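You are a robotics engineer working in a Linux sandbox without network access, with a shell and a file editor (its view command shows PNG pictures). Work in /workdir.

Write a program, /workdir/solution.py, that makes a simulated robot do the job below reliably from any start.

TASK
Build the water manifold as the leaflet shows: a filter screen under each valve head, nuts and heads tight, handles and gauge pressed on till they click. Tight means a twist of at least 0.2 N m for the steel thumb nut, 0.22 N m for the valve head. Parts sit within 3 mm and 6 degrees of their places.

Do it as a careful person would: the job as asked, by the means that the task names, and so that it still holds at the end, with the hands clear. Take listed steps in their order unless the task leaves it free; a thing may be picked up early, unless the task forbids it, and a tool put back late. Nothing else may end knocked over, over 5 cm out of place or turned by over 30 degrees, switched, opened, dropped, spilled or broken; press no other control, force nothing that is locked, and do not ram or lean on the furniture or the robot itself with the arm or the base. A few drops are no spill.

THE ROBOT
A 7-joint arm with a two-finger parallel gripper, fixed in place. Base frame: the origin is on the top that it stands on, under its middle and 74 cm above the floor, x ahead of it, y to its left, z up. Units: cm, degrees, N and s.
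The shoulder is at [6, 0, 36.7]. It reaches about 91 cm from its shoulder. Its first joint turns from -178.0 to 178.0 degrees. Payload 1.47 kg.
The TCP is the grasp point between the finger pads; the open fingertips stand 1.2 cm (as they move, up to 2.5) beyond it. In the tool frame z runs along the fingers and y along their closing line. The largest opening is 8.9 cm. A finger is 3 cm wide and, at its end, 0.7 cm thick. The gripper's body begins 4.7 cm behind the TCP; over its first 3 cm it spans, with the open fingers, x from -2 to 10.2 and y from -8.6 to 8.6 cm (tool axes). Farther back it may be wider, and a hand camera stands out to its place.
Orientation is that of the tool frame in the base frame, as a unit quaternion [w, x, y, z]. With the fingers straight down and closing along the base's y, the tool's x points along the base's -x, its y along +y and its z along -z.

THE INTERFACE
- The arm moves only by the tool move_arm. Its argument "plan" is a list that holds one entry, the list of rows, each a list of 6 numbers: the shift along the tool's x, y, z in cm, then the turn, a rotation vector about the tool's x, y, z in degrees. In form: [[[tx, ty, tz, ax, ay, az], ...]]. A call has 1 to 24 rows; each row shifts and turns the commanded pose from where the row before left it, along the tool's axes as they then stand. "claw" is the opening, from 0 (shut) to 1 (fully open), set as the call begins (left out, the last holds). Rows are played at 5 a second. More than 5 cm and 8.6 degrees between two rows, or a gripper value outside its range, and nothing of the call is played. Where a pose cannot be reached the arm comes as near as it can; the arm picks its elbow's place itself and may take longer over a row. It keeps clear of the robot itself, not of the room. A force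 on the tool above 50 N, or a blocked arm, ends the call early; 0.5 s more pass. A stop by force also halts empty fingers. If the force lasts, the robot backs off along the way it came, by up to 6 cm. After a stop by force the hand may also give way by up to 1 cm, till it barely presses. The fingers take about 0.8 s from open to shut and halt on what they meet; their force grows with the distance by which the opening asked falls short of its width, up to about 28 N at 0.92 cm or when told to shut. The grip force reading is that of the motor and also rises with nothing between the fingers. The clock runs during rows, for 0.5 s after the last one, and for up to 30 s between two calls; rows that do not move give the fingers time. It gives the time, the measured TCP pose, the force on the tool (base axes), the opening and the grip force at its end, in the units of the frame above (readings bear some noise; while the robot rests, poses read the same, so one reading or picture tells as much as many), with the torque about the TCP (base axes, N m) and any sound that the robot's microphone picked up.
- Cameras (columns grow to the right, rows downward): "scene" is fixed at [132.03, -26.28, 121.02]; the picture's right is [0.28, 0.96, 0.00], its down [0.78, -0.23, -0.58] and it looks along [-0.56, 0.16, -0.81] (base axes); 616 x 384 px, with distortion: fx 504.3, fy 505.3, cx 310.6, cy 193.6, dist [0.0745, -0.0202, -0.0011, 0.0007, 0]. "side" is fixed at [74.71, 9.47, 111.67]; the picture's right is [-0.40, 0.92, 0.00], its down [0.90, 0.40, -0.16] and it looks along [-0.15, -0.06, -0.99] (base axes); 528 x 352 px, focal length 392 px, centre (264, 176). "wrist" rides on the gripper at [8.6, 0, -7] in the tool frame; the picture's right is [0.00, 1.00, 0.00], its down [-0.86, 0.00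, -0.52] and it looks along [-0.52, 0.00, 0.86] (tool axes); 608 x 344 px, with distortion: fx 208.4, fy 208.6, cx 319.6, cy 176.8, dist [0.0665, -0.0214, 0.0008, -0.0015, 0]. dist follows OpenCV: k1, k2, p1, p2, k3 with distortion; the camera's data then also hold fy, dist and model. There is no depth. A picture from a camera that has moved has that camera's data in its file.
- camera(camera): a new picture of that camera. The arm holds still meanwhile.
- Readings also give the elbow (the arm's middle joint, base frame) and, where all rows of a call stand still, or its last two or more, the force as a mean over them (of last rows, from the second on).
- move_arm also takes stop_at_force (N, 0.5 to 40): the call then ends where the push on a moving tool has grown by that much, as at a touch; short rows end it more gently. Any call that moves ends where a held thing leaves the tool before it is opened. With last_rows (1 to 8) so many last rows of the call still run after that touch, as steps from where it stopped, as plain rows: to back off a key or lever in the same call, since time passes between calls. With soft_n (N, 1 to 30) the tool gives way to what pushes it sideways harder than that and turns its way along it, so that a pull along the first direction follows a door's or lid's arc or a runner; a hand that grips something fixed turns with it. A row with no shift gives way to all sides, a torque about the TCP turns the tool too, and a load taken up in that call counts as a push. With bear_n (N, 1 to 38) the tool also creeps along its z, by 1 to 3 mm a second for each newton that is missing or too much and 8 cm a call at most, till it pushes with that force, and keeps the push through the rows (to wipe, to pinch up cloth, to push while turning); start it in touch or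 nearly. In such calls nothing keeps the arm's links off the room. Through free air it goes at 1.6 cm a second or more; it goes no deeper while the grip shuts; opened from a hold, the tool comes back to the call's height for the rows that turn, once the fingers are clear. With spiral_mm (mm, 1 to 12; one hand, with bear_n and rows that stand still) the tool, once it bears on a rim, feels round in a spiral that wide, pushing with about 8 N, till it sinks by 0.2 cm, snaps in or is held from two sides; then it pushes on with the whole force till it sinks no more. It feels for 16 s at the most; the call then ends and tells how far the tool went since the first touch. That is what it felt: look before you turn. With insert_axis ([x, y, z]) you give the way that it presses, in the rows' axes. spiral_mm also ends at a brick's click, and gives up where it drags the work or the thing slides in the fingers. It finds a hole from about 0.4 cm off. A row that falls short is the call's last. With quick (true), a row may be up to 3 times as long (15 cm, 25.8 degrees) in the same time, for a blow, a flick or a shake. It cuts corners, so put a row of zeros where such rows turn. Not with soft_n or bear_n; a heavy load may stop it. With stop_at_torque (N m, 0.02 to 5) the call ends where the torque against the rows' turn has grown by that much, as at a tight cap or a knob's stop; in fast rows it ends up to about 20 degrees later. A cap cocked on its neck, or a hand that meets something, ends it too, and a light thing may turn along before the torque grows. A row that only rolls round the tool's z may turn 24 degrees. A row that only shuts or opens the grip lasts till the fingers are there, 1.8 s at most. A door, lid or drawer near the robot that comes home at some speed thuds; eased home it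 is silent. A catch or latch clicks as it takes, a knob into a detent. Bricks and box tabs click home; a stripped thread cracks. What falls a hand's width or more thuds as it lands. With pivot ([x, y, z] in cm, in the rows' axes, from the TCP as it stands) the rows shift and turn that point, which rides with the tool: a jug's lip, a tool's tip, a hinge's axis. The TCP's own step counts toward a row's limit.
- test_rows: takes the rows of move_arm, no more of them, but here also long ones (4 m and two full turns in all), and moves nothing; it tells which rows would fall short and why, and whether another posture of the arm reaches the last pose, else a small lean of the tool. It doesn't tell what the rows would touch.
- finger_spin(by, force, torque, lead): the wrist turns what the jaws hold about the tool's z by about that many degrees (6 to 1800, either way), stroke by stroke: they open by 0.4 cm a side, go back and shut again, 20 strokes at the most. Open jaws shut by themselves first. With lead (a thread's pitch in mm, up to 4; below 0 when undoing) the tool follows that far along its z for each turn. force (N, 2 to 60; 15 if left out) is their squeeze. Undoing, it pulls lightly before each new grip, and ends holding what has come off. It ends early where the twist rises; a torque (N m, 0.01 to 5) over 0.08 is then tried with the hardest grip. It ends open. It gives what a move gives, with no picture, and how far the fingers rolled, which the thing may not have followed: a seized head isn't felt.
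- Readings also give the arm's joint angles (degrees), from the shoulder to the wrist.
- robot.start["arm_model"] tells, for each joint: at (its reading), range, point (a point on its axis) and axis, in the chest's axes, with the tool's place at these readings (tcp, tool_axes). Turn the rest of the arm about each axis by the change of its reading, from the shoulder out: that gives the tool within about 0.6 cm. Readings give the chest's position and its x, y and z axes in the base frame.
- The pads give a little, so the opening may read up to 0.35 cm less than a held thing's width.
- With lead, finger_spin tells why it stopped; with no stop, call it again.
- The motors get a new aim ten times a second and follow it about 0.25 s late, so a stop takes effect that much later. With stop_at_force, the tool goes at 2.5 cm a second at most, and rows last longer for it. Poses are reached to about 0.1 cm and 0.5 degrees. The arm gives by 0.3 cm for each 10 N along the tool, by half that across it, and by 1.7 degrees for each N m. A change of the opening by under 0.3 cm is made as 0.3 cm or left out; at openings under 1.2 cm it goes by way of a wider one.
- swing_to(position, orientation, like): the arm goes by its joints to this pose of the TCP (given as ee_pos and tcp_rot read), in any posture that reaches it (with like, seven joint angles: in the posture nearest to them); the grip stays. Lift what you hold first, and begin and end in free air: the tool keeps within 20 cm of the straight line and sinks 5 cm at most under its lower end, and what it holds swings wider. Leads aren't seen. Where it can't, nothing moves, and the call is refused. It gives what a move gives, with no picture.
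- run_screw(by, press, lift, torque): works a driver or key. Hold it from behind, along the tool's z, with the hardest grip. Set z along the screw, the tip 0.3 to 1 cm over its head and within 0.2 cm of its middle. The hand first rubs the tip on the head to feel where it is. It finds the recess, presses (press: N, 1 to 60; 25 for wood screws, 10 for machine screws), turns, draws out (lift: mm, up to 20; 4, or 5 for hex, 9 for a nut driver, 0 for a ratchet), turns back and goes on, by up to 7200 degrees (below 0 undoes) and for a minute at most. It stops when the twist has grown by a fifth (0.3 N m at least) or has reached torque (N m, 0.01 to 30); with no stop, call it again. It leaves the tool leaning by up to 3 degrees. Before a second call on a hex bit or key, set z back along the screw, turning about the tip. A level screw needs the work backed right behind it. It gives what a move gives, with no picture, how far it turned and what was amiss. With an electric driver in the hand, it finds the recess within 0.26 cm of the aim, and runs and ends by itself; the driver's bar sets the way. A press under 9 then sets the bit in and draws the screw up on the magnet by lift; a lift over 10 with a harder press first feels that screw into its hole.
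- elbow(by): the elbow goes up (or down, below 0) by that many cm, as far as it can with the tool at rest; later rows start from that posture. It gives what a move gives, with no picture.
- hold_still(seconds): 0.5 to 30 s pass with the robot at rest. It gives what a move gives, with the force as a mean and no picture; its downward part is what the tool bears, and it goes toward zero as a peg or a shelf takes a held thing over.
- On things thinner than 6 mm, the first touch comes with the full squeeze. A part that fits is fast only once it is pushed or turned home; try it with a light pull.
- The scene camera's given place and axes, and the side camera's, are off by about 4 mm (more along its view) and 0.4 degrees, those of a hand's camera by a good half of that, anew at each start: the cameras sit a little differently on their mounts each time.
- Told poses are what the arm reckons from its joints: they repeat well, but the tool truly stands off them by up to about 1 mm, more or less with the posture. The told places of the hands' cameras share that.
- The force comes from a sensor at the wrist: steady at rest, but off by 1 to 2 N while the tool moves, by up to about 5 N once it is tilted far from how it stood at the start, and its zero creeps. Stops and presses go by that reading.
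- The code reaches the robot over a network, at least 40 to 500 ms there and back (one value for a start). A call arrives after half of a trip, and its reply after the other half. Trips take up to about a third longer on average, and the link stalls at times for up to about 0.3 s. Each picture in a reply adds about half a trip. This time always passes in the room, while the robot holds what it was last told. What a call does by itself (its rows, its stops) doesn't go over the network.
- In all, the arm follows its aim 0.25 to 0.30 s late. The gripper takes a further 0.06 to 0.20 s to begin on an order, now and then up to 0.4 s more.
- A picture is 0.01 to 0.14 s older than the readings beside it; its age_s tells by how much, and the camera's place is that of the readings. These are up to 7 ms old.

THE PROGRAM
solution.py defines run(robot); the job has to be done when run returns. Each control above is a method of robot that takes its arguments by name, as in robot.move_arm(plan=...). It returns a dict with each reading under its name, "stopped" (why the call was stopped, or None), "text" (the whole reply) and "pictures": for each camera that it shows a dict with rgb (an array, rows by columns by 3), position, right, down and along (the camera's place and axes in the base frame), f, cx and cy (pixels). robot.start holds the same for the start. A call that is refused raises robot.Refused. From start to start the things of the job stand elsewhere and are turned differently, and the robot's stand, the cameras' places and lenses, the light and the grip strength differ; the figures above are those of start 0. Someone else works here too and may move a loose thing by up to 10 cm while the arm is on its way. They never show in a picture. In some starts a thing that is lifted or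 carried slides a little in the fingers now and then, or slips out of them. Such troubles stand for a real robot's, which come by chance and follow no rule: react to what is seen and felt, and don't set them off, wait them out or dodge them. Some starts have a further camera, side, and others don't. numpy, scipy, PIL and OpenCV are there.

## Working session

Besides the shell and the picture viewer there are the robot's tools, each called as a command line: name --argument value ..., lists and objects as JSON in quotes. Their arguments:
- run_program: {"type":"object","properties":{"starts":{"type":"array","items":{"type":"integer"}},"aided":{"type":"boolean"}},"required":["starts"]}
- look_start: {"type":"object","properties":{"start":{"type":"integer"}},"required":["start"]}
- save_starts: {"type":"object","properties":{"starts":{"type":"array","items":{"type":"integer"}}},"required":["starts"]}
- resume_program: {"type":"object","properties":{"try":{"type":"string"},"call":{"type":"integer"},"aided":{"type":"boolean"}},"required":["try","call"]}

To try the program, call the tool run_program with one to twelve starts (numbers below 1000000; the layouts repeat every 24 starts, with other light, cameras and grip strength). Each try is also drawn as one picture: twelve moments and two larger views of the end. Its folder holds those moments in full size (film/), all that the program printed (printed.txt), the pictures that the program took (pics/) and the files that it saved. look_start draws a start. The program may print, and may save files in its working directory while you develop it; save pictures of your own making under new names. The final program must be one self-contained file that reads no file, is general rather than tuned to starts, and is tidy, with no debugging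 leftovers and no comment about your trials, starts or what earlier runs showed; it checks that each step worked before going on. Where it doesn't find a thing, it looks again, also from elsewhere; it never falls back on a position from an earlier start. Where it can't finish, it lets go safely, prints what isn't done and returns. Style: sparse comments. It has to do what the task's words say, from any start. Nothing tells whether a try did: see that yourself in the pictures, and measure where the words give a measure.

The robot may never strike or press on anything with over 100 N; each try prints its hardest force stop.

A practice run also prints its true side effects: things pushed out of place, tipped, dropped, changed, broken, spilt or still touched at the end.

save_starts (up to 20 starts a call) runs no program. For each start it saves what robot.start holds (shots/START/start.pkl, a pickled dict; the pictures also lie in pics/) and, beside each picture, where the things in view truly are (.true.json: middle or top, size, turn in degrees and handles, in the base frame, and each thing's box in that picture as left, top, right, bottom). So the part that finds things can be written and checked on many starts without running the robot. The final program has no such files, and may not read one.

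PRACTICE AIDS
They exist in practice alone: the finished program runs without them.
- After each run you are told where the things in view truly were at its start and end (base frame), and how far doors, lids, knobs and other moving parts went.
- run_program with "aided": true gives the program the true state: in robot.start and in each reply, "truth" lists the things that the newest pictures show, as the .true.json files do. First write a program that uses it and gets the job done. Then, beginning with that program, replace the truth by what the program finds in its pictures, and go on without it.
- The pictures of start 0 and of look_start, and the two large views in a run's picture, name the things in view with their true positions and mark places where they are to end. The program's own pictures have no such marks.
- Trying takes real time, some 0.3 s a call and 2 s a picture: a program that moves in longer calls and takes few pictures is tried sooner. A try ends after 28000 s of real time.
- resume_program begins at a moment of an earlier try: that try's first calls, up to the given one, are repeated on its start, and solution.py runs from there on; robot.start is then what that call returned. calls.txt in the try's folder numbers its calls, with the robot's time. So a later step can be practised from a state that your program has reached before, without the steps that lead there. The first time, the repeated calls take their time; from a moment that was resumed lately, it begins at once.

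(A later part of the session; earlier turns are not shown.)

```bash
cd /workdir; ls; ls runs | tail -15; cat lg.sh; cat final.sh
```

```text
__pycache__
col.py
dev.py
dimfit.py
e1.py
e2.py
e3.py
e4.py
e5.py
e6.py
e7.py
e8.py
e9.py
ed.py
exlib.py
explib.py
f1.py
f2.py
f3.py
final.sh
geo.py
lg.sh
m1.py
m2.py
m3.py
m4.py
m5.py
mk.sh
pics
py.sh
recal.py
runs
shots
show.py
solution.py
src
st_hold.py
start0
sv.py
t1.py
t10.py
t11.py
t12.py
t13.py
t14.py
t15.py
t16.py
t17.py
t2.sh
t5.py
t7.py
t8.py
t9.py
t_cal.py
t_det.py
t_find.py
t_gap.py
t_hold.py
t_hold2.py
t_ik.py
t_mat.py
t_plan.py
tmp
truth.py
up.py
v_all.py
v_det.py
v_heat.py
v_hold.py
032_start129
032_start130
032_start131
033_start132
033_start133
033_start134
033_start135
033_start136
033_start137
033_start138
033_start139
033_start140
033_start141
033_start142
033_start143
#!/bin/sh
# lg.sh run from to : log of steps from..to
awk -v a=$2 -v b=${3:-$2} '/== step/{s=$4} s>=a && s<=b' runs/$1/log.txt | sed 's/  */ /g; s/stopped in row/row/' | cut -c1-170
#!/bin/sh
# final build
cd /workdir; cat src/p*.py | grep -v '#DEV$' > solution.py; python -m py_compile solution.py; awk 'length>120{print FILENAME": "FNR": "length}' solution.py; wc solution.py
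```

```bash
cd /workdir; ls runs/033_start134; grep -c . runs/033_start134/*.txt; grep -l "leant" runs/033_*/* 2>/dev/null; grep -n "rerouting\|travel fails" runs/033_*/log.txt | head -20
```

```text
calls.txt
ck00.pkl
ck01.pkl
ck02.pkl
ck03.pkl
ck04.pkl
ck05.pkl
ck06.pkl
ck07.pkl
ck08.pkl
ck09.pkl
ck10.pkl
ck11.pkl
ck12.pkl
ck13.pkl
ck14.pkl
ck15.pkl
ck16.pkl
ck17.pkl
ck18.pkl
film
film.png
log.txt
pics
printed.txt
solution.py
trace.pkl
w000.pkl
w001.pkl
w002.pkl
w003.pkl
w004.pkl
w005.pkl
w006.pkl
w007.pkl
w008.pkl
w009.pkl
w010.pkl
w011.pkl
w012.pkl
w013.pkl
w014.pkl
w015.pkl
w016.pkl
w017.pkl
w018.pkl
w019.pkl
w020.pkl
w021.pkl
w022.pkl
w023.pkl
w024.pkl
w025.pkl
w026.pkl
w027.pkl
w028.pkl
w029.pkl
w030.pkl
w031.pkl
w032.pkl
w033.pkl
w034.pkl
w035.pkl
w036.pkl
w037.pkl
w038.pkl
w039.pkl
w040.pkl
w041.pkl
w042.pkl
w043.pkl
w044.pkl
w045.pkl
w046.pkl
w047.pkl
w048.pkl
w049.pkl
w050.pkl
w051.pkl
w052.pkl
w053.pkl
w054.pkl
w055.pkl
w056.pkl
w057.pkl
w058.pkl
w059.pkl
w060.pkl
w061.pkl
w062.pkl
w063.pkl
w064.pkl
w065.pkl
w066.pkl
w067.pkl
w068.pkl
w069.pkl
w070.pkl
w071.pkl
w072.pkl
w073.pkl
w074.pkl
w075.pkl
w076.pkl
w077.pkl
w078.pkl
w079.pkl
w080.pkl
w081.pkl
w082.pkl
w083.pkl
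w084.pkl
w085.pkl
w086.pkl
w087.pkl
w088.pkl
w089.pkl
w090.pkl
w091.pkl
w092.pkl
w093.pkl
w094.pkl
w095.pkl
w096.pkl
w097.pkl
w098.pkl
w099.pkl
w100.pkl
w101.pkl
w102.pkl
w103.pkl
w104.pkl
w105.pkl
w106.pkl
w107.pkl
w108.pkl
w109.pkl
w110.pkl
w111.pkl
w112.pkl
w113.pkl
w114.pkl
w115.pkl
w116.pkl
w117.pkl
w118.pkl
w119.pkl
w120.pkl
w121.pkl
w122.pkl
w123.pkl
w124.pkl
w125.pkl
w126.pkl
w127.pkl
w128.pkl
w129.pkl
w130.pkl
w131.pkl
w132.pkl
w133.pkl
w134.pkl
w135.pkl
w136.pkl
w137.pkl
w138.pkl
w139.pkl
w140.pkl
w141.pkl
w142.pkl
w143.pkl
w144.pkl
w145.pkl
w146.pkl
w147.pkl
w148.pkl
w149.pkl
w150.pkl
w151.pkl
w152.pkl
w153.pkl
w154.pkl
w155.pkl
w156.pkl
w157.pkl
w158.pkl
w159.pkl
w160.pkl
w161.pkl
w162.pkl
w163.pkl
w164.pkl
w165.pkl
w166.pkl
w167.pkl
w168.pkl
w169.pkl
w170.pkl
w171.pkl
w172.pkl
w173.pkl
w174.pkl
w175.pkl
w176.pkl
w177.pkl
w178.pkl
w179.pkl
w180.pkl
w181.pkl
w182.pkl
w183.pkl
w184.pkl
w185.pkl
w186.pkl
w187.pkl
w188.pkl
w189.pkl
w190.pkl
w191.pkl
w192.pkl
w193.pkl
w194.pkl
w195.pkl
w196.pkl
w197.pkl
w198.pkl
w199.pkl
w200.pkl
w201.pkl
w202.pkl
w203.pkl
runs/033_start134/calls.txt:655
runs/033_start134/log.txt:475
runs/033_start134/printed.txt:22
runs/033_start134/log.txt:377:169     travel fails 1 7 11 joints allow a turn about the tool's z of: [210.0, -180.0] [ 16.4  20.4 -51.1 130.7  23.8  68.2  -3.9] [-27.  17. -14. 122.  10.  71.   4.] t 1683.2 B [14.22 -1.15 15.55] F [0.3, 0.6, 0.9] gap 0.0 stopped in row 5: the held thing left the tool
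runs/033_start137/log.txt:199: 89     travel fails 1 9 17 joints allow a turn about the tool's z of: [140.0, -260.0] [ 15.9  55.3 -37.5  84.3  11.9  78.9  54. ] [ -3.  48. -11.  85.  -8.  78.  67.] t 804.3 B [-9.93 12.52 10.94] F [-1.4, -0.2, 0.9] gap 0.92 stopped in row 9: the held thing left the tool
runs/033_start138/log.txt:259:107     travel fails 1 6 6 joints allow a turn about the tool's z of: [260.0, -140.0] [-28.1   9.2  -2.2 143.3   0.8  27.5 -41.9] [-37.   7.   0. 143.   0.  30. -41.] t 1120.7 B [ 8.95 -7.02 13.33] F [0.5, -0.2, -0.1] gap 0.0 stopped in row 4: the held thing left the tool
runs/033_start143/log.txt:94: 53     travel fails 1 8 13 joints allow a turn about the tool's z of: [110.0, -280.0] [ 12.9  53.6 -33.8  81.9  13.2  51.7  79.6] [ -5.  48.  -9.  82. -12.  52.  94.] t 399.7 B [-20.79  -5.96  12.43] F [0.2, 0.2, 0.0] gap 0.0 stopped in row 8: the held thing left the tool
runs/033_start143/log.txt:106: 63     travel fails 1 9 9 joints allow a turn about the tool's z of: [290.0, -120.0] [-24.7  39.7  11.3  97.8 -11.3  43.9 -78.6] [-17.  26.  -0. 117.  -0.  37. -63.] t 448.6 B [-15.82  -4.74  11.64] F [-0.2, 0.0, 0.2] gap 0.0 stopped in row 5: the held thing left the tool
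```

```bash
cd /workdir; cat runs/033_start134/printed.txt; grep -n "force" runs/033_start134/log.txt | cut -c1-260 | head -20; sed -n 365,420p runs/033_start134/log.txt | cut -c1-230
```

```text
Fitted: hot bar
Fitted: cold bar
Trying again: the clamp bar isn't where it was
Fitted: clamp bar
Fitted: clamp bar
Fitted: thumb nut
Fitted: thumb nut
Fitted: filter screen
Fitted: filter screen
Fitted: filter screen
Fitted: filter screen
Fitted: valve head
Fitted: valve head
Fitted: valve head
Fitted: valve head
Fitted: red handle
Trying again: the red handle slipped out of the fingers
Fitted: red handle
Fitted: blue handle
Fitted: blue handle
Fitted: gauge
The manifold is built.
366:164     press t 1655.8 B [ 5.36  4.41 13.91] F [-1.1, 0.8, 3.5] gap 1.64 stopped in row 3: the force on the tool passed its limit at 58 N (the readings are from after the stop) heard: snap
164     press t 1654.0 B [ 5.38  4.41 13.98] F [-5.2, 5.9, 21.4] gap 1.64 
164     press t 1655.8 B [ 5.36  4.41 13.91] F [-1.1, 0.8, 3.5] gap 1.64 stopped in row 3: the force on the tool passed its limit at 58 N (the readings are from after the stop) heard: snap
165    align [-0.14  0.01 -0.04] 0.42
165    confirm 0.5 [ 0.04 -0.04 10.5 ] 16.5 
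165 == step 15 red handle (-5.5, 4.4) call 521 t 1657.2 wall 2465 cpu 213 mem 331 things 20
167    inspect red handle 2 0.46 0.46 red handle 
167   plan 4.15 final tilt 30.0 open 6.1 at [31.55  8.64  2.12] 0.0
168    recheck [ 0.14 -0.12  0.  ] 0.43 
168     lower -0.02 [ 0.05 -0.04] t 1677.5 B [31.38  8.45  4.35] F [0.0, 0.5, 0.7] gap 6.08 
168     shut t 1679.4 B [31.38  8.45  4.35] F [0.0, 0.4, 0.6] gap 3.68 
168     lifted t 1681.0 B [31.4   8.52  9.32] F [0.3, 0.4, 0.5] gap 3.68 
169    hold False slip [0.04 0.02] -0.24 sup 0.48 0.01 px 0.81 true 
169     travel fails 1 7 11 joints allow a turn about the tool's z of: [210.0, -180.0] [ 16.4  20.4 -51.1 130.7  23.8  68.2  -3.9] [-27.  17. -14. 122.  10.  71.   4.] t 1683.2 B [14.22 -1.15 15.55] F [0.3, 0.6, 0.9] gap 0.0 stopp
169     TROUBLE the red handle slipped out of the fingers t 1683.2 B [14.22 -1.15 15.55] F [0.3, 0.6, 0.9] gap 0.0 stopped in row 5: the held thing left the tool
172    align [-0.12  0.05 -0.1 ] 0.43
172    examine red handle 3 0.12 [-0.02 -0.03 10.51] 0.0 
172    search red handle 0
177    inspect red handle 2 0.49 0.47 red handle 
177   plan 1.32 final tilt 7.5 open 6.1 at [21.8   0.51  2.12] 0.0
178    recheck [ 0.09 -0.05  0.  ] 0.47 
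178     lower 0.02 [ 0.05 -0.02] t 1723.6 B [21.73  0.39  4.14] F [0.2, 0.2, 0.5] gap 6.08 
178     shut t 1725.3 B [21.74  0.39  4.15] F [0.2, 0.4, 0.7] gap 3.56 
178     lifted t 1727.0 B [21.72  0.43  9.08] F [-0.1, 0.5, 0.1] gap 3.56 
179    hold False slip [-0.02  0.02] 0.85 sup 0.5 0.03 px 0.17 true 
179     carried t 1732.7 B [-5.66  4.44 17.66] F [0.3, 0.3, 0.2] gap 3.56 
180    hold False slip [-0.03  0.05] -0.06 sup 0.5 -0.0 px 0.24 true 
180    align [-0.13 -0.01 -0.05] 0.48
180     lower 0.05 [ 0.06 -0.05] t 1738.0 B [-5.7   4.46 12.63] F [0.3, 0.5, 0.7] gap 3.56 stopped in row 16: touch
180     released t 1739.7 B [-5.7   4.46 12.62] F [0.1, 0.6, 0.4] gap 5.08 
181    align [-0.1   0.03 -0.05] 0.47
181    confirm 0.5 [-0.02 -0.02 10.6 ] 13.49 
181     lower 0.05 [ 0.02 -0.  ] t 1746.3 B [-5.59  4.48 14.01] F [0.0, 0.2, 0.9] gap 1.56 stopped in row 9: touch
181     press t 1747.5 B [-5.61  4.47 14.  ] F [-1.1, 2.1, 5.4] gap 1.56 
181     press t 1748.8 B [-5.61  4.47 13.99] F [-1.5, 3.5, 11.5] gap 1.56 
181     press t 1750.1 B [-5.61  4.47 13.98] F [-2.9, 5.5, 16.1] gap 1.56 
181     press t 1751.4 B [-5.62  4.47 13.98] F [-3.8, 7.1, 20.6] gap 1.6 
181     press t 1752.7 B [-5.61  4.46 13.96] F [-4.9, 7.7, 25.9] gap 1.6 
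181     press t 1753.9 B [-5.59  4.47 13.88] F [-5.1, 9.7, 29.2] gap 1.6  heard: snap
182    align [-0.1  -0.01 -0.08] 0.46
182    confirm 0.48 [ 0.01 -0.04 10.5 ] 13.67 
182 == step 16 blue handle (5.5, -4.4) call 574 t 1755.4 wall 2565 cpu 222 mem 331 things 20
184    inspect blue handle 2 0.6 0.5 blue handle 
184   plan 2.77 final tilt 15.0 open 6.1 at [24.98  8.61  2.12] 0.0
185    recheck [ 0.12 -0.02  0.  ] 0.47 
185     lower -0.0 [-0.07  0.03] t 1774.4 B [24.86  8.08  4.23] F [0.4, 0.4, 0.4] gap 6.08 
185     shut t 1776.3 B [24.86  8.09  4.23] F [0.4, 0.2, 0.9] gap 3.56 
185     lifted t 1778.0 B [24.83  8.05  9.24] F [0.3, 0.3, 0.3] gap 3.56 
186    hold False slip [-0.01  0.02] -0.48 sup 0.53 0.0 px 0.12 true 
186     carried t 1781.4 B [ 5.18 -4.77 17.77] F [0.1, 0.4, 0.3] gap 3.56 
187    hold False slip [-0.04  0.06] -0.62 sup 0.52 0.0 px 0.19 true 
187    align [-0.19  0.02 -0.06] 0.48
187     lower 0.07 [ 0.07 -0.05] t 1786.8 B [ 5.11 -4.62 12.72] F [0.2, 0.3, 1.1] gap 3.56 stopped in row 15: touch
187     released t 1788.5 B [ 5.11 -4.62 12.71] F [0.1, 0.1, 0.7] gap 5.08 
188    align [-0.13  0.02 -0.03] 0.5
188    confirm 0.45 [-0.01  0.03 10.6 ] 15.58 
188     lower 0.05 [ 0.03 -0.08] t 1795.6 B [ 5.36 -4.31 14.02] F [0.0, 0.2, 0.9] gap 1.56 stopped in row 10: touch
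```

View /workdir/runs/033_start134/film.png

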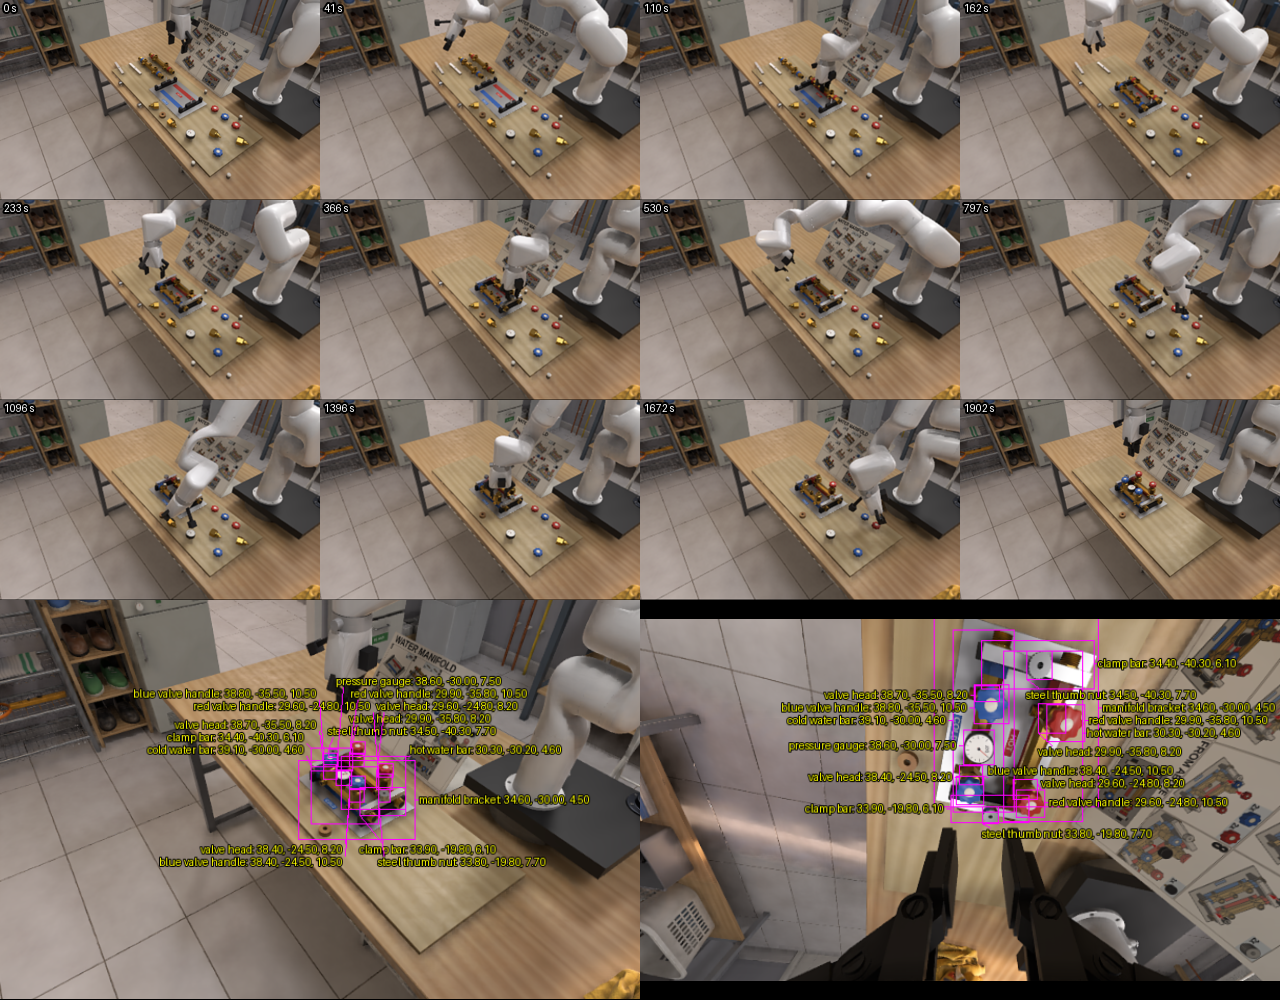

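```bash
cd /workdir; wc src/*; cat src/p7_job.py
```

```text
     2      7    118 src/devhead.py
    47    194   3407 src/devtools.py
   298   1266  10491 src/p0_base.py
   136    997   7631 src/p1_parts.py
    99    628   4596 src/p2_fit.py
   112    728   5372 src/p3_find.py
   217   1439  11590 src/p45_detect.py
   368   2128  17922 src/p4_arm.py
   325   2249  18412 src/p5_look.py
   238   1790  13484 src/p6_grasp.py
   338   1706  15641 src/p7_job.py
  2180  13132 108664 total


# ---------------------------------------------------------------- handling the parts

class Hands:
    """Takes parts up, puts them in place and fastens them."""

    def __init__(self, robot, scene, arm, eyes, planner):
        self.robot, self.scene, self.arm, self.eyes, self.planner = robot, scene, arm, eyes, planner
        self.taken = None  # the load's pose in the fingers when they shut
        self.turned = 0  # degrees by which the part in work has been screwed on

    def check_hold(self):
        arm = self.arm
        if arm.load and (arm.opening < arm.load[0].kind.width / 2 or "left the tool" in arm.stopped):
            thing, hold = arm.load
            thing.pose, arm.load = arm.tool @ hold, None
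            self.scene.forget(thing)
            raise Trouble(f"the {thing.kind.name} slipped out of the fingers")

    def go(self, joints, opening=None):
        arrived = self.arm.travel(joints, opening)
        self.check_hold()
        if not arrived:
            raise Trouble("the arm didn't get to its place")

    def rise(self, height):
        self.arm.line(shifted(self.arm.tool, height * Z), 1.5)
        self.check_hold()

    def back_out(self):
        lifted, clear = way_out(self.arm.tool)
        self.arm.follow([lifted] + straight(lifted, clear, 1.5))
        self.check_hold()

    def lower(self, tool, slowly, beyond, force):
        """Goes down to a pose and beyond it, till something is in the way; tells how far above the pose it ends."""
        arm = self.arm
        for _ in range(4):
            before = arm.tool[2, 3] - tool[2, 3]
            above, near, end = (shifted(tool, height * Z) for height in (before, min(slowly, before), -beyond))
            way = straight(arm.tool, above) + straight(above, near, 1.5) + straight(near, end, 0.15)
            through = arm.follow(way, stop_at_force=force)
            self.check_hold()
            short = arm.tool[2, 3] - tool[2, 3]
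            say('lower', arm, short, (arm.tool - tool)[:2, 3])  #DEV
            if through or short < 0.2 or short > before - 0.15 or "blocked" in arm.stopped:
                break
        return short

    def take(self, thing, grasp):
        arm, kind = self.arm, thing.kind
        thing.missed.append(grasp.tool)
        self.go(grasp.joints, grasp.opening)
        T = self.eyes.recheck(thing)
        tool, thing.pose = T @ inverse(thing.pose) @ grasp.tool, T
        if overhung(tool):
            arm.line(way_out(tool)[0], 1.5, stop_at_force=5)
        if self.lower(tool, 0.45, 0, 5) > 0.35:
            raise Trouble(f"the fingers don't get round the {kind.name}")
        if arm.stopped:
            self.rise(tip_depth(kind.width) - tip_depth(arm.opening))
        arm.grip(0)
        say('shut', arm)  #DEV
        if not -0.65 < arm.opening - kind.width < 0.5:
            arm.grip(grasp.opening)
            raise Trouble(f"the {kind.name} doesn't sit well in the jaws")
        thing.missed.clear()
        self.taken = shifted(grasp.hold, (inverse(arm.tool) @ tool)[:3, 3] * (1, 0, 1))
        arm.load = thing, self.taken
        self.back_out()
        say('lifted', arm)  #DEV
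        self.eyes.measure_hold(self.eyes.snap(), self.taken)

    def carry(self, goal):
        """Brings the load above one of the goal's poses; returns that pose and a view from there."""
        placing = self.planner.placing(*self.arm.load, goal, self.arm.joints)
        if placing is None:
            raise Trouble("the part can't be put there as it is held")
        self.go(placing.joints)
        say('carried', self.arm)  #DEV
        view = self.eyes.snap()
        self.eyes.measure_hold(view, self.taken)
        return placing.pose, view

    def release(self, face=0):
        arm = self.arm
        thing, hold = arm.load
        thing.pose, arm.load = arm.tool @ hold, None
        arm.grip(thing.kind.width + 1.4)
        say('released', arm)  #DEV
        if face:
            self.tip_over(thing, face)
        self.rise(ABOVE)

    def tip_over(self, thing, face):
        """With one fingertip, rolls the bar that lies between the jaws onto its next face."""
        arm, kind = self.arm, thing.kind
        edge = -kind.faces[1] / 2
        height = -apply(rolled(face), kind.shape.corners)[:, 2].min()
        level = flat_pose(*thing.pose[:2, 3], MAT_TOP + height, heading(thing.pose[:3, 0]))
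        arm.grip(kind.width + 3)
        tips = apply(inverse(level) @ arm.tool, fingertips(arm.opening)[::2])
        tip = min(tips[tips[:, 1] > 0], key=operator.itemgetter(2))
        pivot = np.array([tip[0], -height * np.tan(np.radians(edge)), -height])
        touch = np.array([tip[0], kind.width / 2, 0.15])
        arc = [pivot + turn(X, a) @ (touch - pivot) for a in np.linspace(0, edge + 16, 10)]
        arm.follow([shifted(arm.tool, level[:3, :3] @ (point - tip)) for point in arc], stop_at_force=12)
        say('tipped', arm)  #DEV

    def set_down(self, goal, leeway=0.8):
        T = self.carry(goal)[0]
        thing, hold = self.arm.load
        if self.lower(T @ inverse(hold), 0.6, 0.4, 3) > leeway + 0.7 * thing.kind.long:
            self.scene.bumps.append(T[:3, 3])
            raise Trouble("something lies where the part was to be put down")
        self.release(thing.kind.face(T))

    def insert(self, seat):
        """Puts the load into its seat, given in the bracket's frame, and lets go of it."""
        arm, scene = self.arm, self.scene
        kind = arm.load[0].kind
        for attempt in range(4):
            T, view = self.carry(self.planner.seat_goal(kind, scene.bracket @ seat))
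            seen = self.eyes.align([view], T[:3, 3], [(kind.shape, arm.tool @ arm.load[1])])
            if self.enter(seen @ inverse(scene.bracket) @ T, attempt > 0):
                return self.release()
            self.rise(3)
        raise Trouble(f"the {kind.name} doesn't go into its seat")

    def enter(self, T, feel):
        """Lowers the load to this pose, feeling for the seat if it catches on the rim; tells whether it went in."""
        arm = self.arm
        thing, hold = arm.load
        kind, tool = thing.kind, T @ inverse(hold)
        depth = kind.rim - T[2, 3]
        beyond, allowed = 0.4, min(depth / 2, 0.35)
        if kind is SCREENS:
            beyond = np.clip(apply(tool, fingertips(kind.width))[:, 2].min() - 7.05, 0, 0.8)
        short = self.lower(tool, depth + 0.5, beyond, 8 if kind in (HOT, COLD) else 3)
        if short > depth + 0.5:
            return False
        if kind.thread or short > allowed:
            before, short = short, self.bear(tool, soft_n=1)
            if allowed < short < before - 0.25:
                short = self.bear(tool, soft_n=1)
        if short > allowed + 0.1 * bool(kind.thread) or kind.thread and feel:
            short = self.bear(tool, spiral_mm=4)
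        return self.start_thread() if kind.thread else short < allowed

    def bear(self, tool, **options):
        arm = self.arm
        arm.play([STILL] * 7, bear_n=6, insert_axis=(-arm.tool[2, :3]).tolist(), **options)
        self.check_hold()
        say('bear %s' % options, arm, (arm.tool - tool)[:3, 3], angle(arm.tool[:3, 2], tool[:3, 2]))  #DEV
        return arm.tool[2, 3] - tool[2, 3]

    def start_thread(self):
        """Turns the load onto its thread; tells whether it then resists a light pull."""
        arm = self.arm
        axis = pose((arm.tool @ arm.load[1])[:3, 3])
        turns = [axis @ flat_pose(0, 0, 0, -a) @ inverse(axis) @ arm.tool for a in np.linspace(0, 180, 23)[1:]]
        arm.follow(turns, bear_n=4, stop_at_torque=0.15)
        self.check_hold()
        say('turned', arm)  #DEV
        self.turned, height = 180, arm.tool[2, 3]
        arm.line(shifted(arm.tool, 0.9 * Z), 0.08, stop_at_force=6)
        self.check_hold()
        say('pulled', arm, arm.tool[2, 3] - height)  #DEV
        return arm.tool[2, 3] < height + 0.4

    def hover(self, thing, opening):
        """Goes above a seated part, the fingers straight down."""
        kind = thing.kind
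        hold = inverse(pose((0, 0, kind.band[0] + tip_depth(kind.width)), downward(0)))
        goal = Goal(np.array([flat_pose(*thing.pose[:3, 3], yaw) for yaw in YAWS]), 0, False)
        placing = self.planner.placing(thing, hold, goal, self.arm.joints)
        if placing is None:
            raise Trouble(f"the hand has no room over the {kind.name}")
        self.go(placing.joints, opening)
        return (placing.pose @ inverse(hold))[:3, :3]

    def tighten(self, thing, seat):
        arm, kind = self.arm, thing.kind
        rotation = self.hover(thing, kind.width + 1.4)
        seen = self.eyes.confirm(thing, seat)
        if self.lower(pose(seen[:3, 3] + (kind.band[0] + tip_depth(kind.width)) * Z, rotation), 0.3, 0, 5) > 0.3:
            raise Trouble(f"the fingers don't get round the {kind.name}")
        whole = 3600 * (kind.entered - kind.home) / kind.thread.lead
        hold = inverse(arm.tool) @ seen
        for _ in range(6):
            reply = arm.read(self.robot.finger_spin(by=720, lead=kind.thread.lead, torque=kind.thread.torque))
            say('spin', arm)  #DEV
            self.turned += reply["fingers rolled"]
            if arm.stopped or self.turned > 1.3 * whole:
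                break
        tight = "torque asked for" in arm.stopped
        if tight and self.turned > 0.6 * whole:
            arm.grip(kind.width + 1.4)
            return self.rise(ABOVE)
        if tight or not arm.stopped:
            self.unscrew(thing, hold)
        if not arm.load:
            arm.grip(kind.width + 1.4)
        raise Trouble(f"the {kind.name} didn't run down its thread and come tight")

    def unscrew(self, thing, hold):
        """Turns the part between the fingers back till it comes off."""
        arm, kind = self.arm, thing.kind
        for _ in range(5):
            reply = arm.read(self.robot.finger_spin(by=-720, lead=-kind.thread.lead))
            say('unspin', arm, reply['stopped'])  #DEV
            self.turned = max(0, self.turned - abs(reply["fingers rolled"]))
            if arm.opening < kind.width + 0.2:
                arm.load, self.turned = (thing, hold), 0
            if arm.load or arm.stopped:
                break

    def press(self, thing, seat, clicks):
        """Pushes on the part's rim with the fingertips, harder and harder, till it clicks."""
        arm, kind = self.arm, thing.kind
        opening = 2.6 if kind is GAUGES else 1.6
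        rotation = self.hover(thing, opening)
        centre = self.eyes.confirm(thing, seat)[:3, 3]
        self.lower(pose(centre + (kind.band[1] + tip_depth(opening)) * Z, rotation), 0.6, 0.6, 3)
        rest = arm.force
        for _ in range(14):
            sideways, missing = (arm.force - rest) * (1, 1, 0), 44 - (arm.force - rest)[2]
            if arm.clicks > clicks or missing < 2:
                break
            arm.line(shifted(arm.tool, sideways / 150 - min(0.25, missing / 30) * Z), 0.13)
            say('press', arm)  #DEV
        self.rise(3.5)
        if arm.clicks == clicks:
            raise Trouble(f"the {kind.name} didn't click")

    def recover(self):
        """Gets the hand empty and clear of everything."""
        arm = self.arm
        tilts = (0, 0, 0, 0) if arm.load and arm.load[0].kind.long else (0, 90, -90, 0, 180, 90, -90)
        for attempt, tilt in enumerate(tilts):
            with contextlib.suppress(Trouble):
                self.rise(np.clip(16 - arm.tool[2, 3], 0, 4 if arm.load else 8))
                if not arm.load:
                    return
                return self.set_down(self.planner.rest_goal(arm.load[0], tilt, 0), 1 + 0.3 * attempt)
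        raise Hopeless("the part in the hand can't be put down")

    def withdraw(self):
        """Lowers what may still be held till it rests, lets go and takes the hand up."""
        arm = self.arm
        with contextlib.suppress(Trouble):
            if arm.load:
                self.lower(shifted(arm.tool, -arm.tool[2, 3] * Z), 15, 0, 3)
                self.release()
        arm.travel(arm.raised(arm.joints, 16))


# ---------------------------------------------------------------- the job

PORTS = [(x, y) for y in (BAR_Y, -BAR_Y) for x in (PORT_X, -PORT_X)]
STEPS = ([(HOT, 0, BAR_Y), (COLD, 0, -BAR_Y)]
         + [(kind, x, 0) for kind in (CLAMPS, NUTS) for x in (STUD_X, -STUD_X)]
         + [(kind, x, y) for kind in (SCREENS, HEADS) for x, y in PORTS]
         + [(REDS if y > 0 else BLUES, x, y) for x, y in PORTS]
         + [(GAUGES, 0, -BAR_Y)])


class Job:
    def __init__(self, robot):
        self.scene = Scene()
        self.arm = Arm(robot, self.scene)
        self.eyes = Eyes(robot, self.arm, self.scene)
        self.planner = Planner(self.arm, self.scene)
        self.hands = Hands(robot, self.scene, self.arm, self.eyes, self.planner)

    def seat(self, kind, x, y):
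        """A seat in the bracket's frame; ports go with their bar as it lies."""
        if y and not kind.long:
            bar, = self.scene.of(HOT if y > 0 else COLD)
            x, y, _ = apply(inverse(self.scene.bracket) @ bar.pose, (x, 0, PORT_TOP))
        return flat_pose(x, y, 0, 90 * (kind is CLAMPS))

    def mount(self, kind, seat):
        scene, hands, clicks = self.scene, self.hands, self.arm.clicks
        hands.turned, brought = 0, False
        probe(self, kind, seat)  #DEV
        for _ in range(14):
            thing = None
            try:
                thing = brought and self.eyes.examine(kind, seat) or self.eyes.locate(kind)
                if not sits(kind, inverse(scene.bracket @ seat) @ thing.pose):
                    grasp = self.planner.plan(thing, scene.bracket @ seat)
                    note('  plan', grasp.cost, 'final' if grasp.goal.final else angle(grasp.goal.poses[0][:3, 2], Z), 'tilt', angle(grasp.tool[:3, 2], -Z), 'open', grasp.opening, 'at', apply(inverse(scene.bracket), thing.pose[:3, 3]), angle(thing.pose[:3, 2], Z))  #DEV
                    hands.take(thing, grasp)
                    if not grasp.goal.final:
                        hands.set_down(grasp.goal)
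                        continue
                    brought = True
                    hands.insert(seat)
                    fault(self, kind, seat)  #DEV
                if kind.thread:
                    hands.tighten(thing, seat)
                elif kind in (REDS, BLUES, GAUGES):
                    hands.press(thing, seat, clicks)
                thing.pose[2, 3] = kind.home
                self.eyes.confirm(thing, seat)
                thing.fitted = True
                return
            except Trouble as trouble:
                print(f"Trying again: {trouble}")
                say('TROUBLE ' + str(trouble), self.arm)  #DEV
                if thing:
                    thing.failures += 1
                hands.recover()
                if isinstance(trouble, Displaced):
                    self.eyes.refind_bracket()
        raise Hopeless(f"the {kind.name} can't be fitted")


def run(robot):
    robot = Counting(robot)  #DEV
    job, steps = Job(robot), list(STEPS)
    try:
        resumed(job, steps)  #DEV
        job.eyes.survey()
        while steps:
            kind, x, y = steps[0]
            checkpoint(job, steps)  #DEV
            job.mount(kind, job.seat(kind, x, y))
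            print(f"Fitted: {kind.name}")
            del steps[0]
    except (Hopeless, robot.Refused) as reason:
        print(f"Stopping: {reason}")
    finally:
        job.hands.withdraw()
        print("Not done: " + ", ".join(kind.name for kind, _, _ in steps) if steps else "The manifold is built.")
        say('END %d left' % len(steps), job.arm)  #DEV
```

```bash
cd /workdir; sed -n 352,367p runs/033_start134/log.txt | cut -c1-230; grep -h "press.*snap" runs/03[23]_*/log.txt | awk '{print}' | sed 's/  */ /g' | cut -d'[' -f3 | cut -d']' -f1 | awk -F, '{print $3}' | sort -n | awk '{a[NR]=$1} END{print NR, a[1], a[2], a[int(NR/4)], a[int(NR/2)], a[int(3*NR/4)], a[NR-1], a[NR]}'
```

```text
161     shut t 1630.3 B [18.35  7.97  4.25] F [0.1, 0.5, 0.5] gap 3.56 
161     lifted t 1632.1 B [18.35  7.96  9.25] F [-0.2, 0.6, 0.2] gap 3.56 
162    hold False slip [-0.09  0.02] -0.61 sup 0.54 0.0 px 0.9 true 
162     carried t 1635.3 B [ 5.07  4.05 17.71] F [0.3, 0.6, 0.3] gap 3.56 
163    hold False slip [ 0.06 -0.  ] -4.14 sup 0.21 0.27 px 0.93 true 
163    align [-0.18  0.03 -0.12] 0.47
163     lower 0.2 [ 0.06 -0.01] t 1640.7 B [ 5.04  4.15 12.81] F [-0.2, 0.2, 1.3] gap 3.56 stopped in row 15: touch
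163     released t 1642.3 B [ 5.04  4.15 12.8 ] F [0.2, 0.3, 0.6] gap 5.16 
164    align [-0.15  0.01 -0.07] 0.42
164    confirm 0.49 [ 0.03 -0.06 10.6 ] 16.41 
164     lower 0.09 [ 0.07 -0.02] t 1650.1 B [ 5.41  4.43 14.03] F [0.1, 0.2, 1.4] gap 1.56 stopped in row 9: touch
164     press t 1651.4 B [ 5.4   4.42 14.02] F [-1.7, 1.6, 6.5] gap 1.56 
164     press t 1652.7 B [ 5.38  4.42 14.  ] F [-3.4, 3.9, 15.3] gap 1.6 
164     press t 1654.0 B [ 5.38  4.41 13.98] F [-5.2, 5.9, 21.4] gap 1.64 
164     press t 1655.8 B [ 5.36  4.41 13.91] F [-1.1, 0.8, 3.5] gap 1.64 stopped in row 3: the force on the tool passed its limit at 58 N (the readings are from after the stop) heard: snap
165    align [-0.14  0.01 -0.04] 0.42
115 0.9 3.5 20.8 24.1 30.2 38.1 38.6
```

```bash
cd /workdir; grep -n "passed its limit" runs/0[12]*/log.txt runs/03*/log.txt | sed 's/  */ /g' | cut -c1-260; grep -B8 "passed its limit" runs/028_start76/log.txt | sed 's/  */ /g' | cut -c1-200
```

```text
runs/028_start76/log.txt:105: 56 travel fails 1 48 48 joints allow a turn about the tool's z of: [100.0, -240.0] [-114.2 0. -0.1 85.8 -8.7 127.6 68.4] [ -35. -10. -0. 150. -0. 93. -147.] t 581.3 B [20.73 59.44 51.67] F [2.2, 1.6, -1.5] gap 8.88 stopped in row 
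runs/033_start134/log.txt:366:164 press t 1655.8 B [ 5.36 4.41 13.91] F [-1.1, 0.8, 3.5] gap 1.64 stopped in row 3: the force on the tool passed its limit at 58 N (the readings are from after the stop) heard: snap
 50 spin t 472.6 B [10.15 0.2 9.89] F [0.0, 0.1, 0.1] gap 3.55 fingers rolled: 720.0
 50 spin t 519.1 B [10.22 0.1 9.77] F [0.0, 0.1, 0.0] gap 3.55 the twist at the wrist rose to the torque asked for fingers rolled: 542.0
 51 align [ 0.01 -0.05 -0.06] 0.52
 51 confirm 0.53 [ 0.01 -0.01 7.7 ] -0.2 mb nut [-0.02 -0.09 0.06] tilt 0/0
 51 == step 5 thumb nut (-10.3, 0) call 150 t 522.8 wall 928 cpu 85 mem 214 things 20
 55 inspect thumb nut 4 0.0 0.13 thumb nut ?
 55 search thumb nut 0
 56 travel fails 47 53 55 joints allow a turn about the tool's z of: [50.0, -300.0] [-128.6 -9.9 -5.6 120.6 -7.5 108.6 123.8] [-137. -13. -0. 148. -5. 86. 127.] t 576.1 B [31.22 53.32 37.84] F [5.9, 1
 56 travel fails 1 48 48 joints allow a turn about the tool's z of: [100.0, -240.0] [-114.2 0. -0.1 85.8 -8.7 127.6 68.4] [ -35. -10. -0. 150. -0. 93. -147.] t 581.3 B [20.73 59.44 51.67] F [2.2, 1.6,
```

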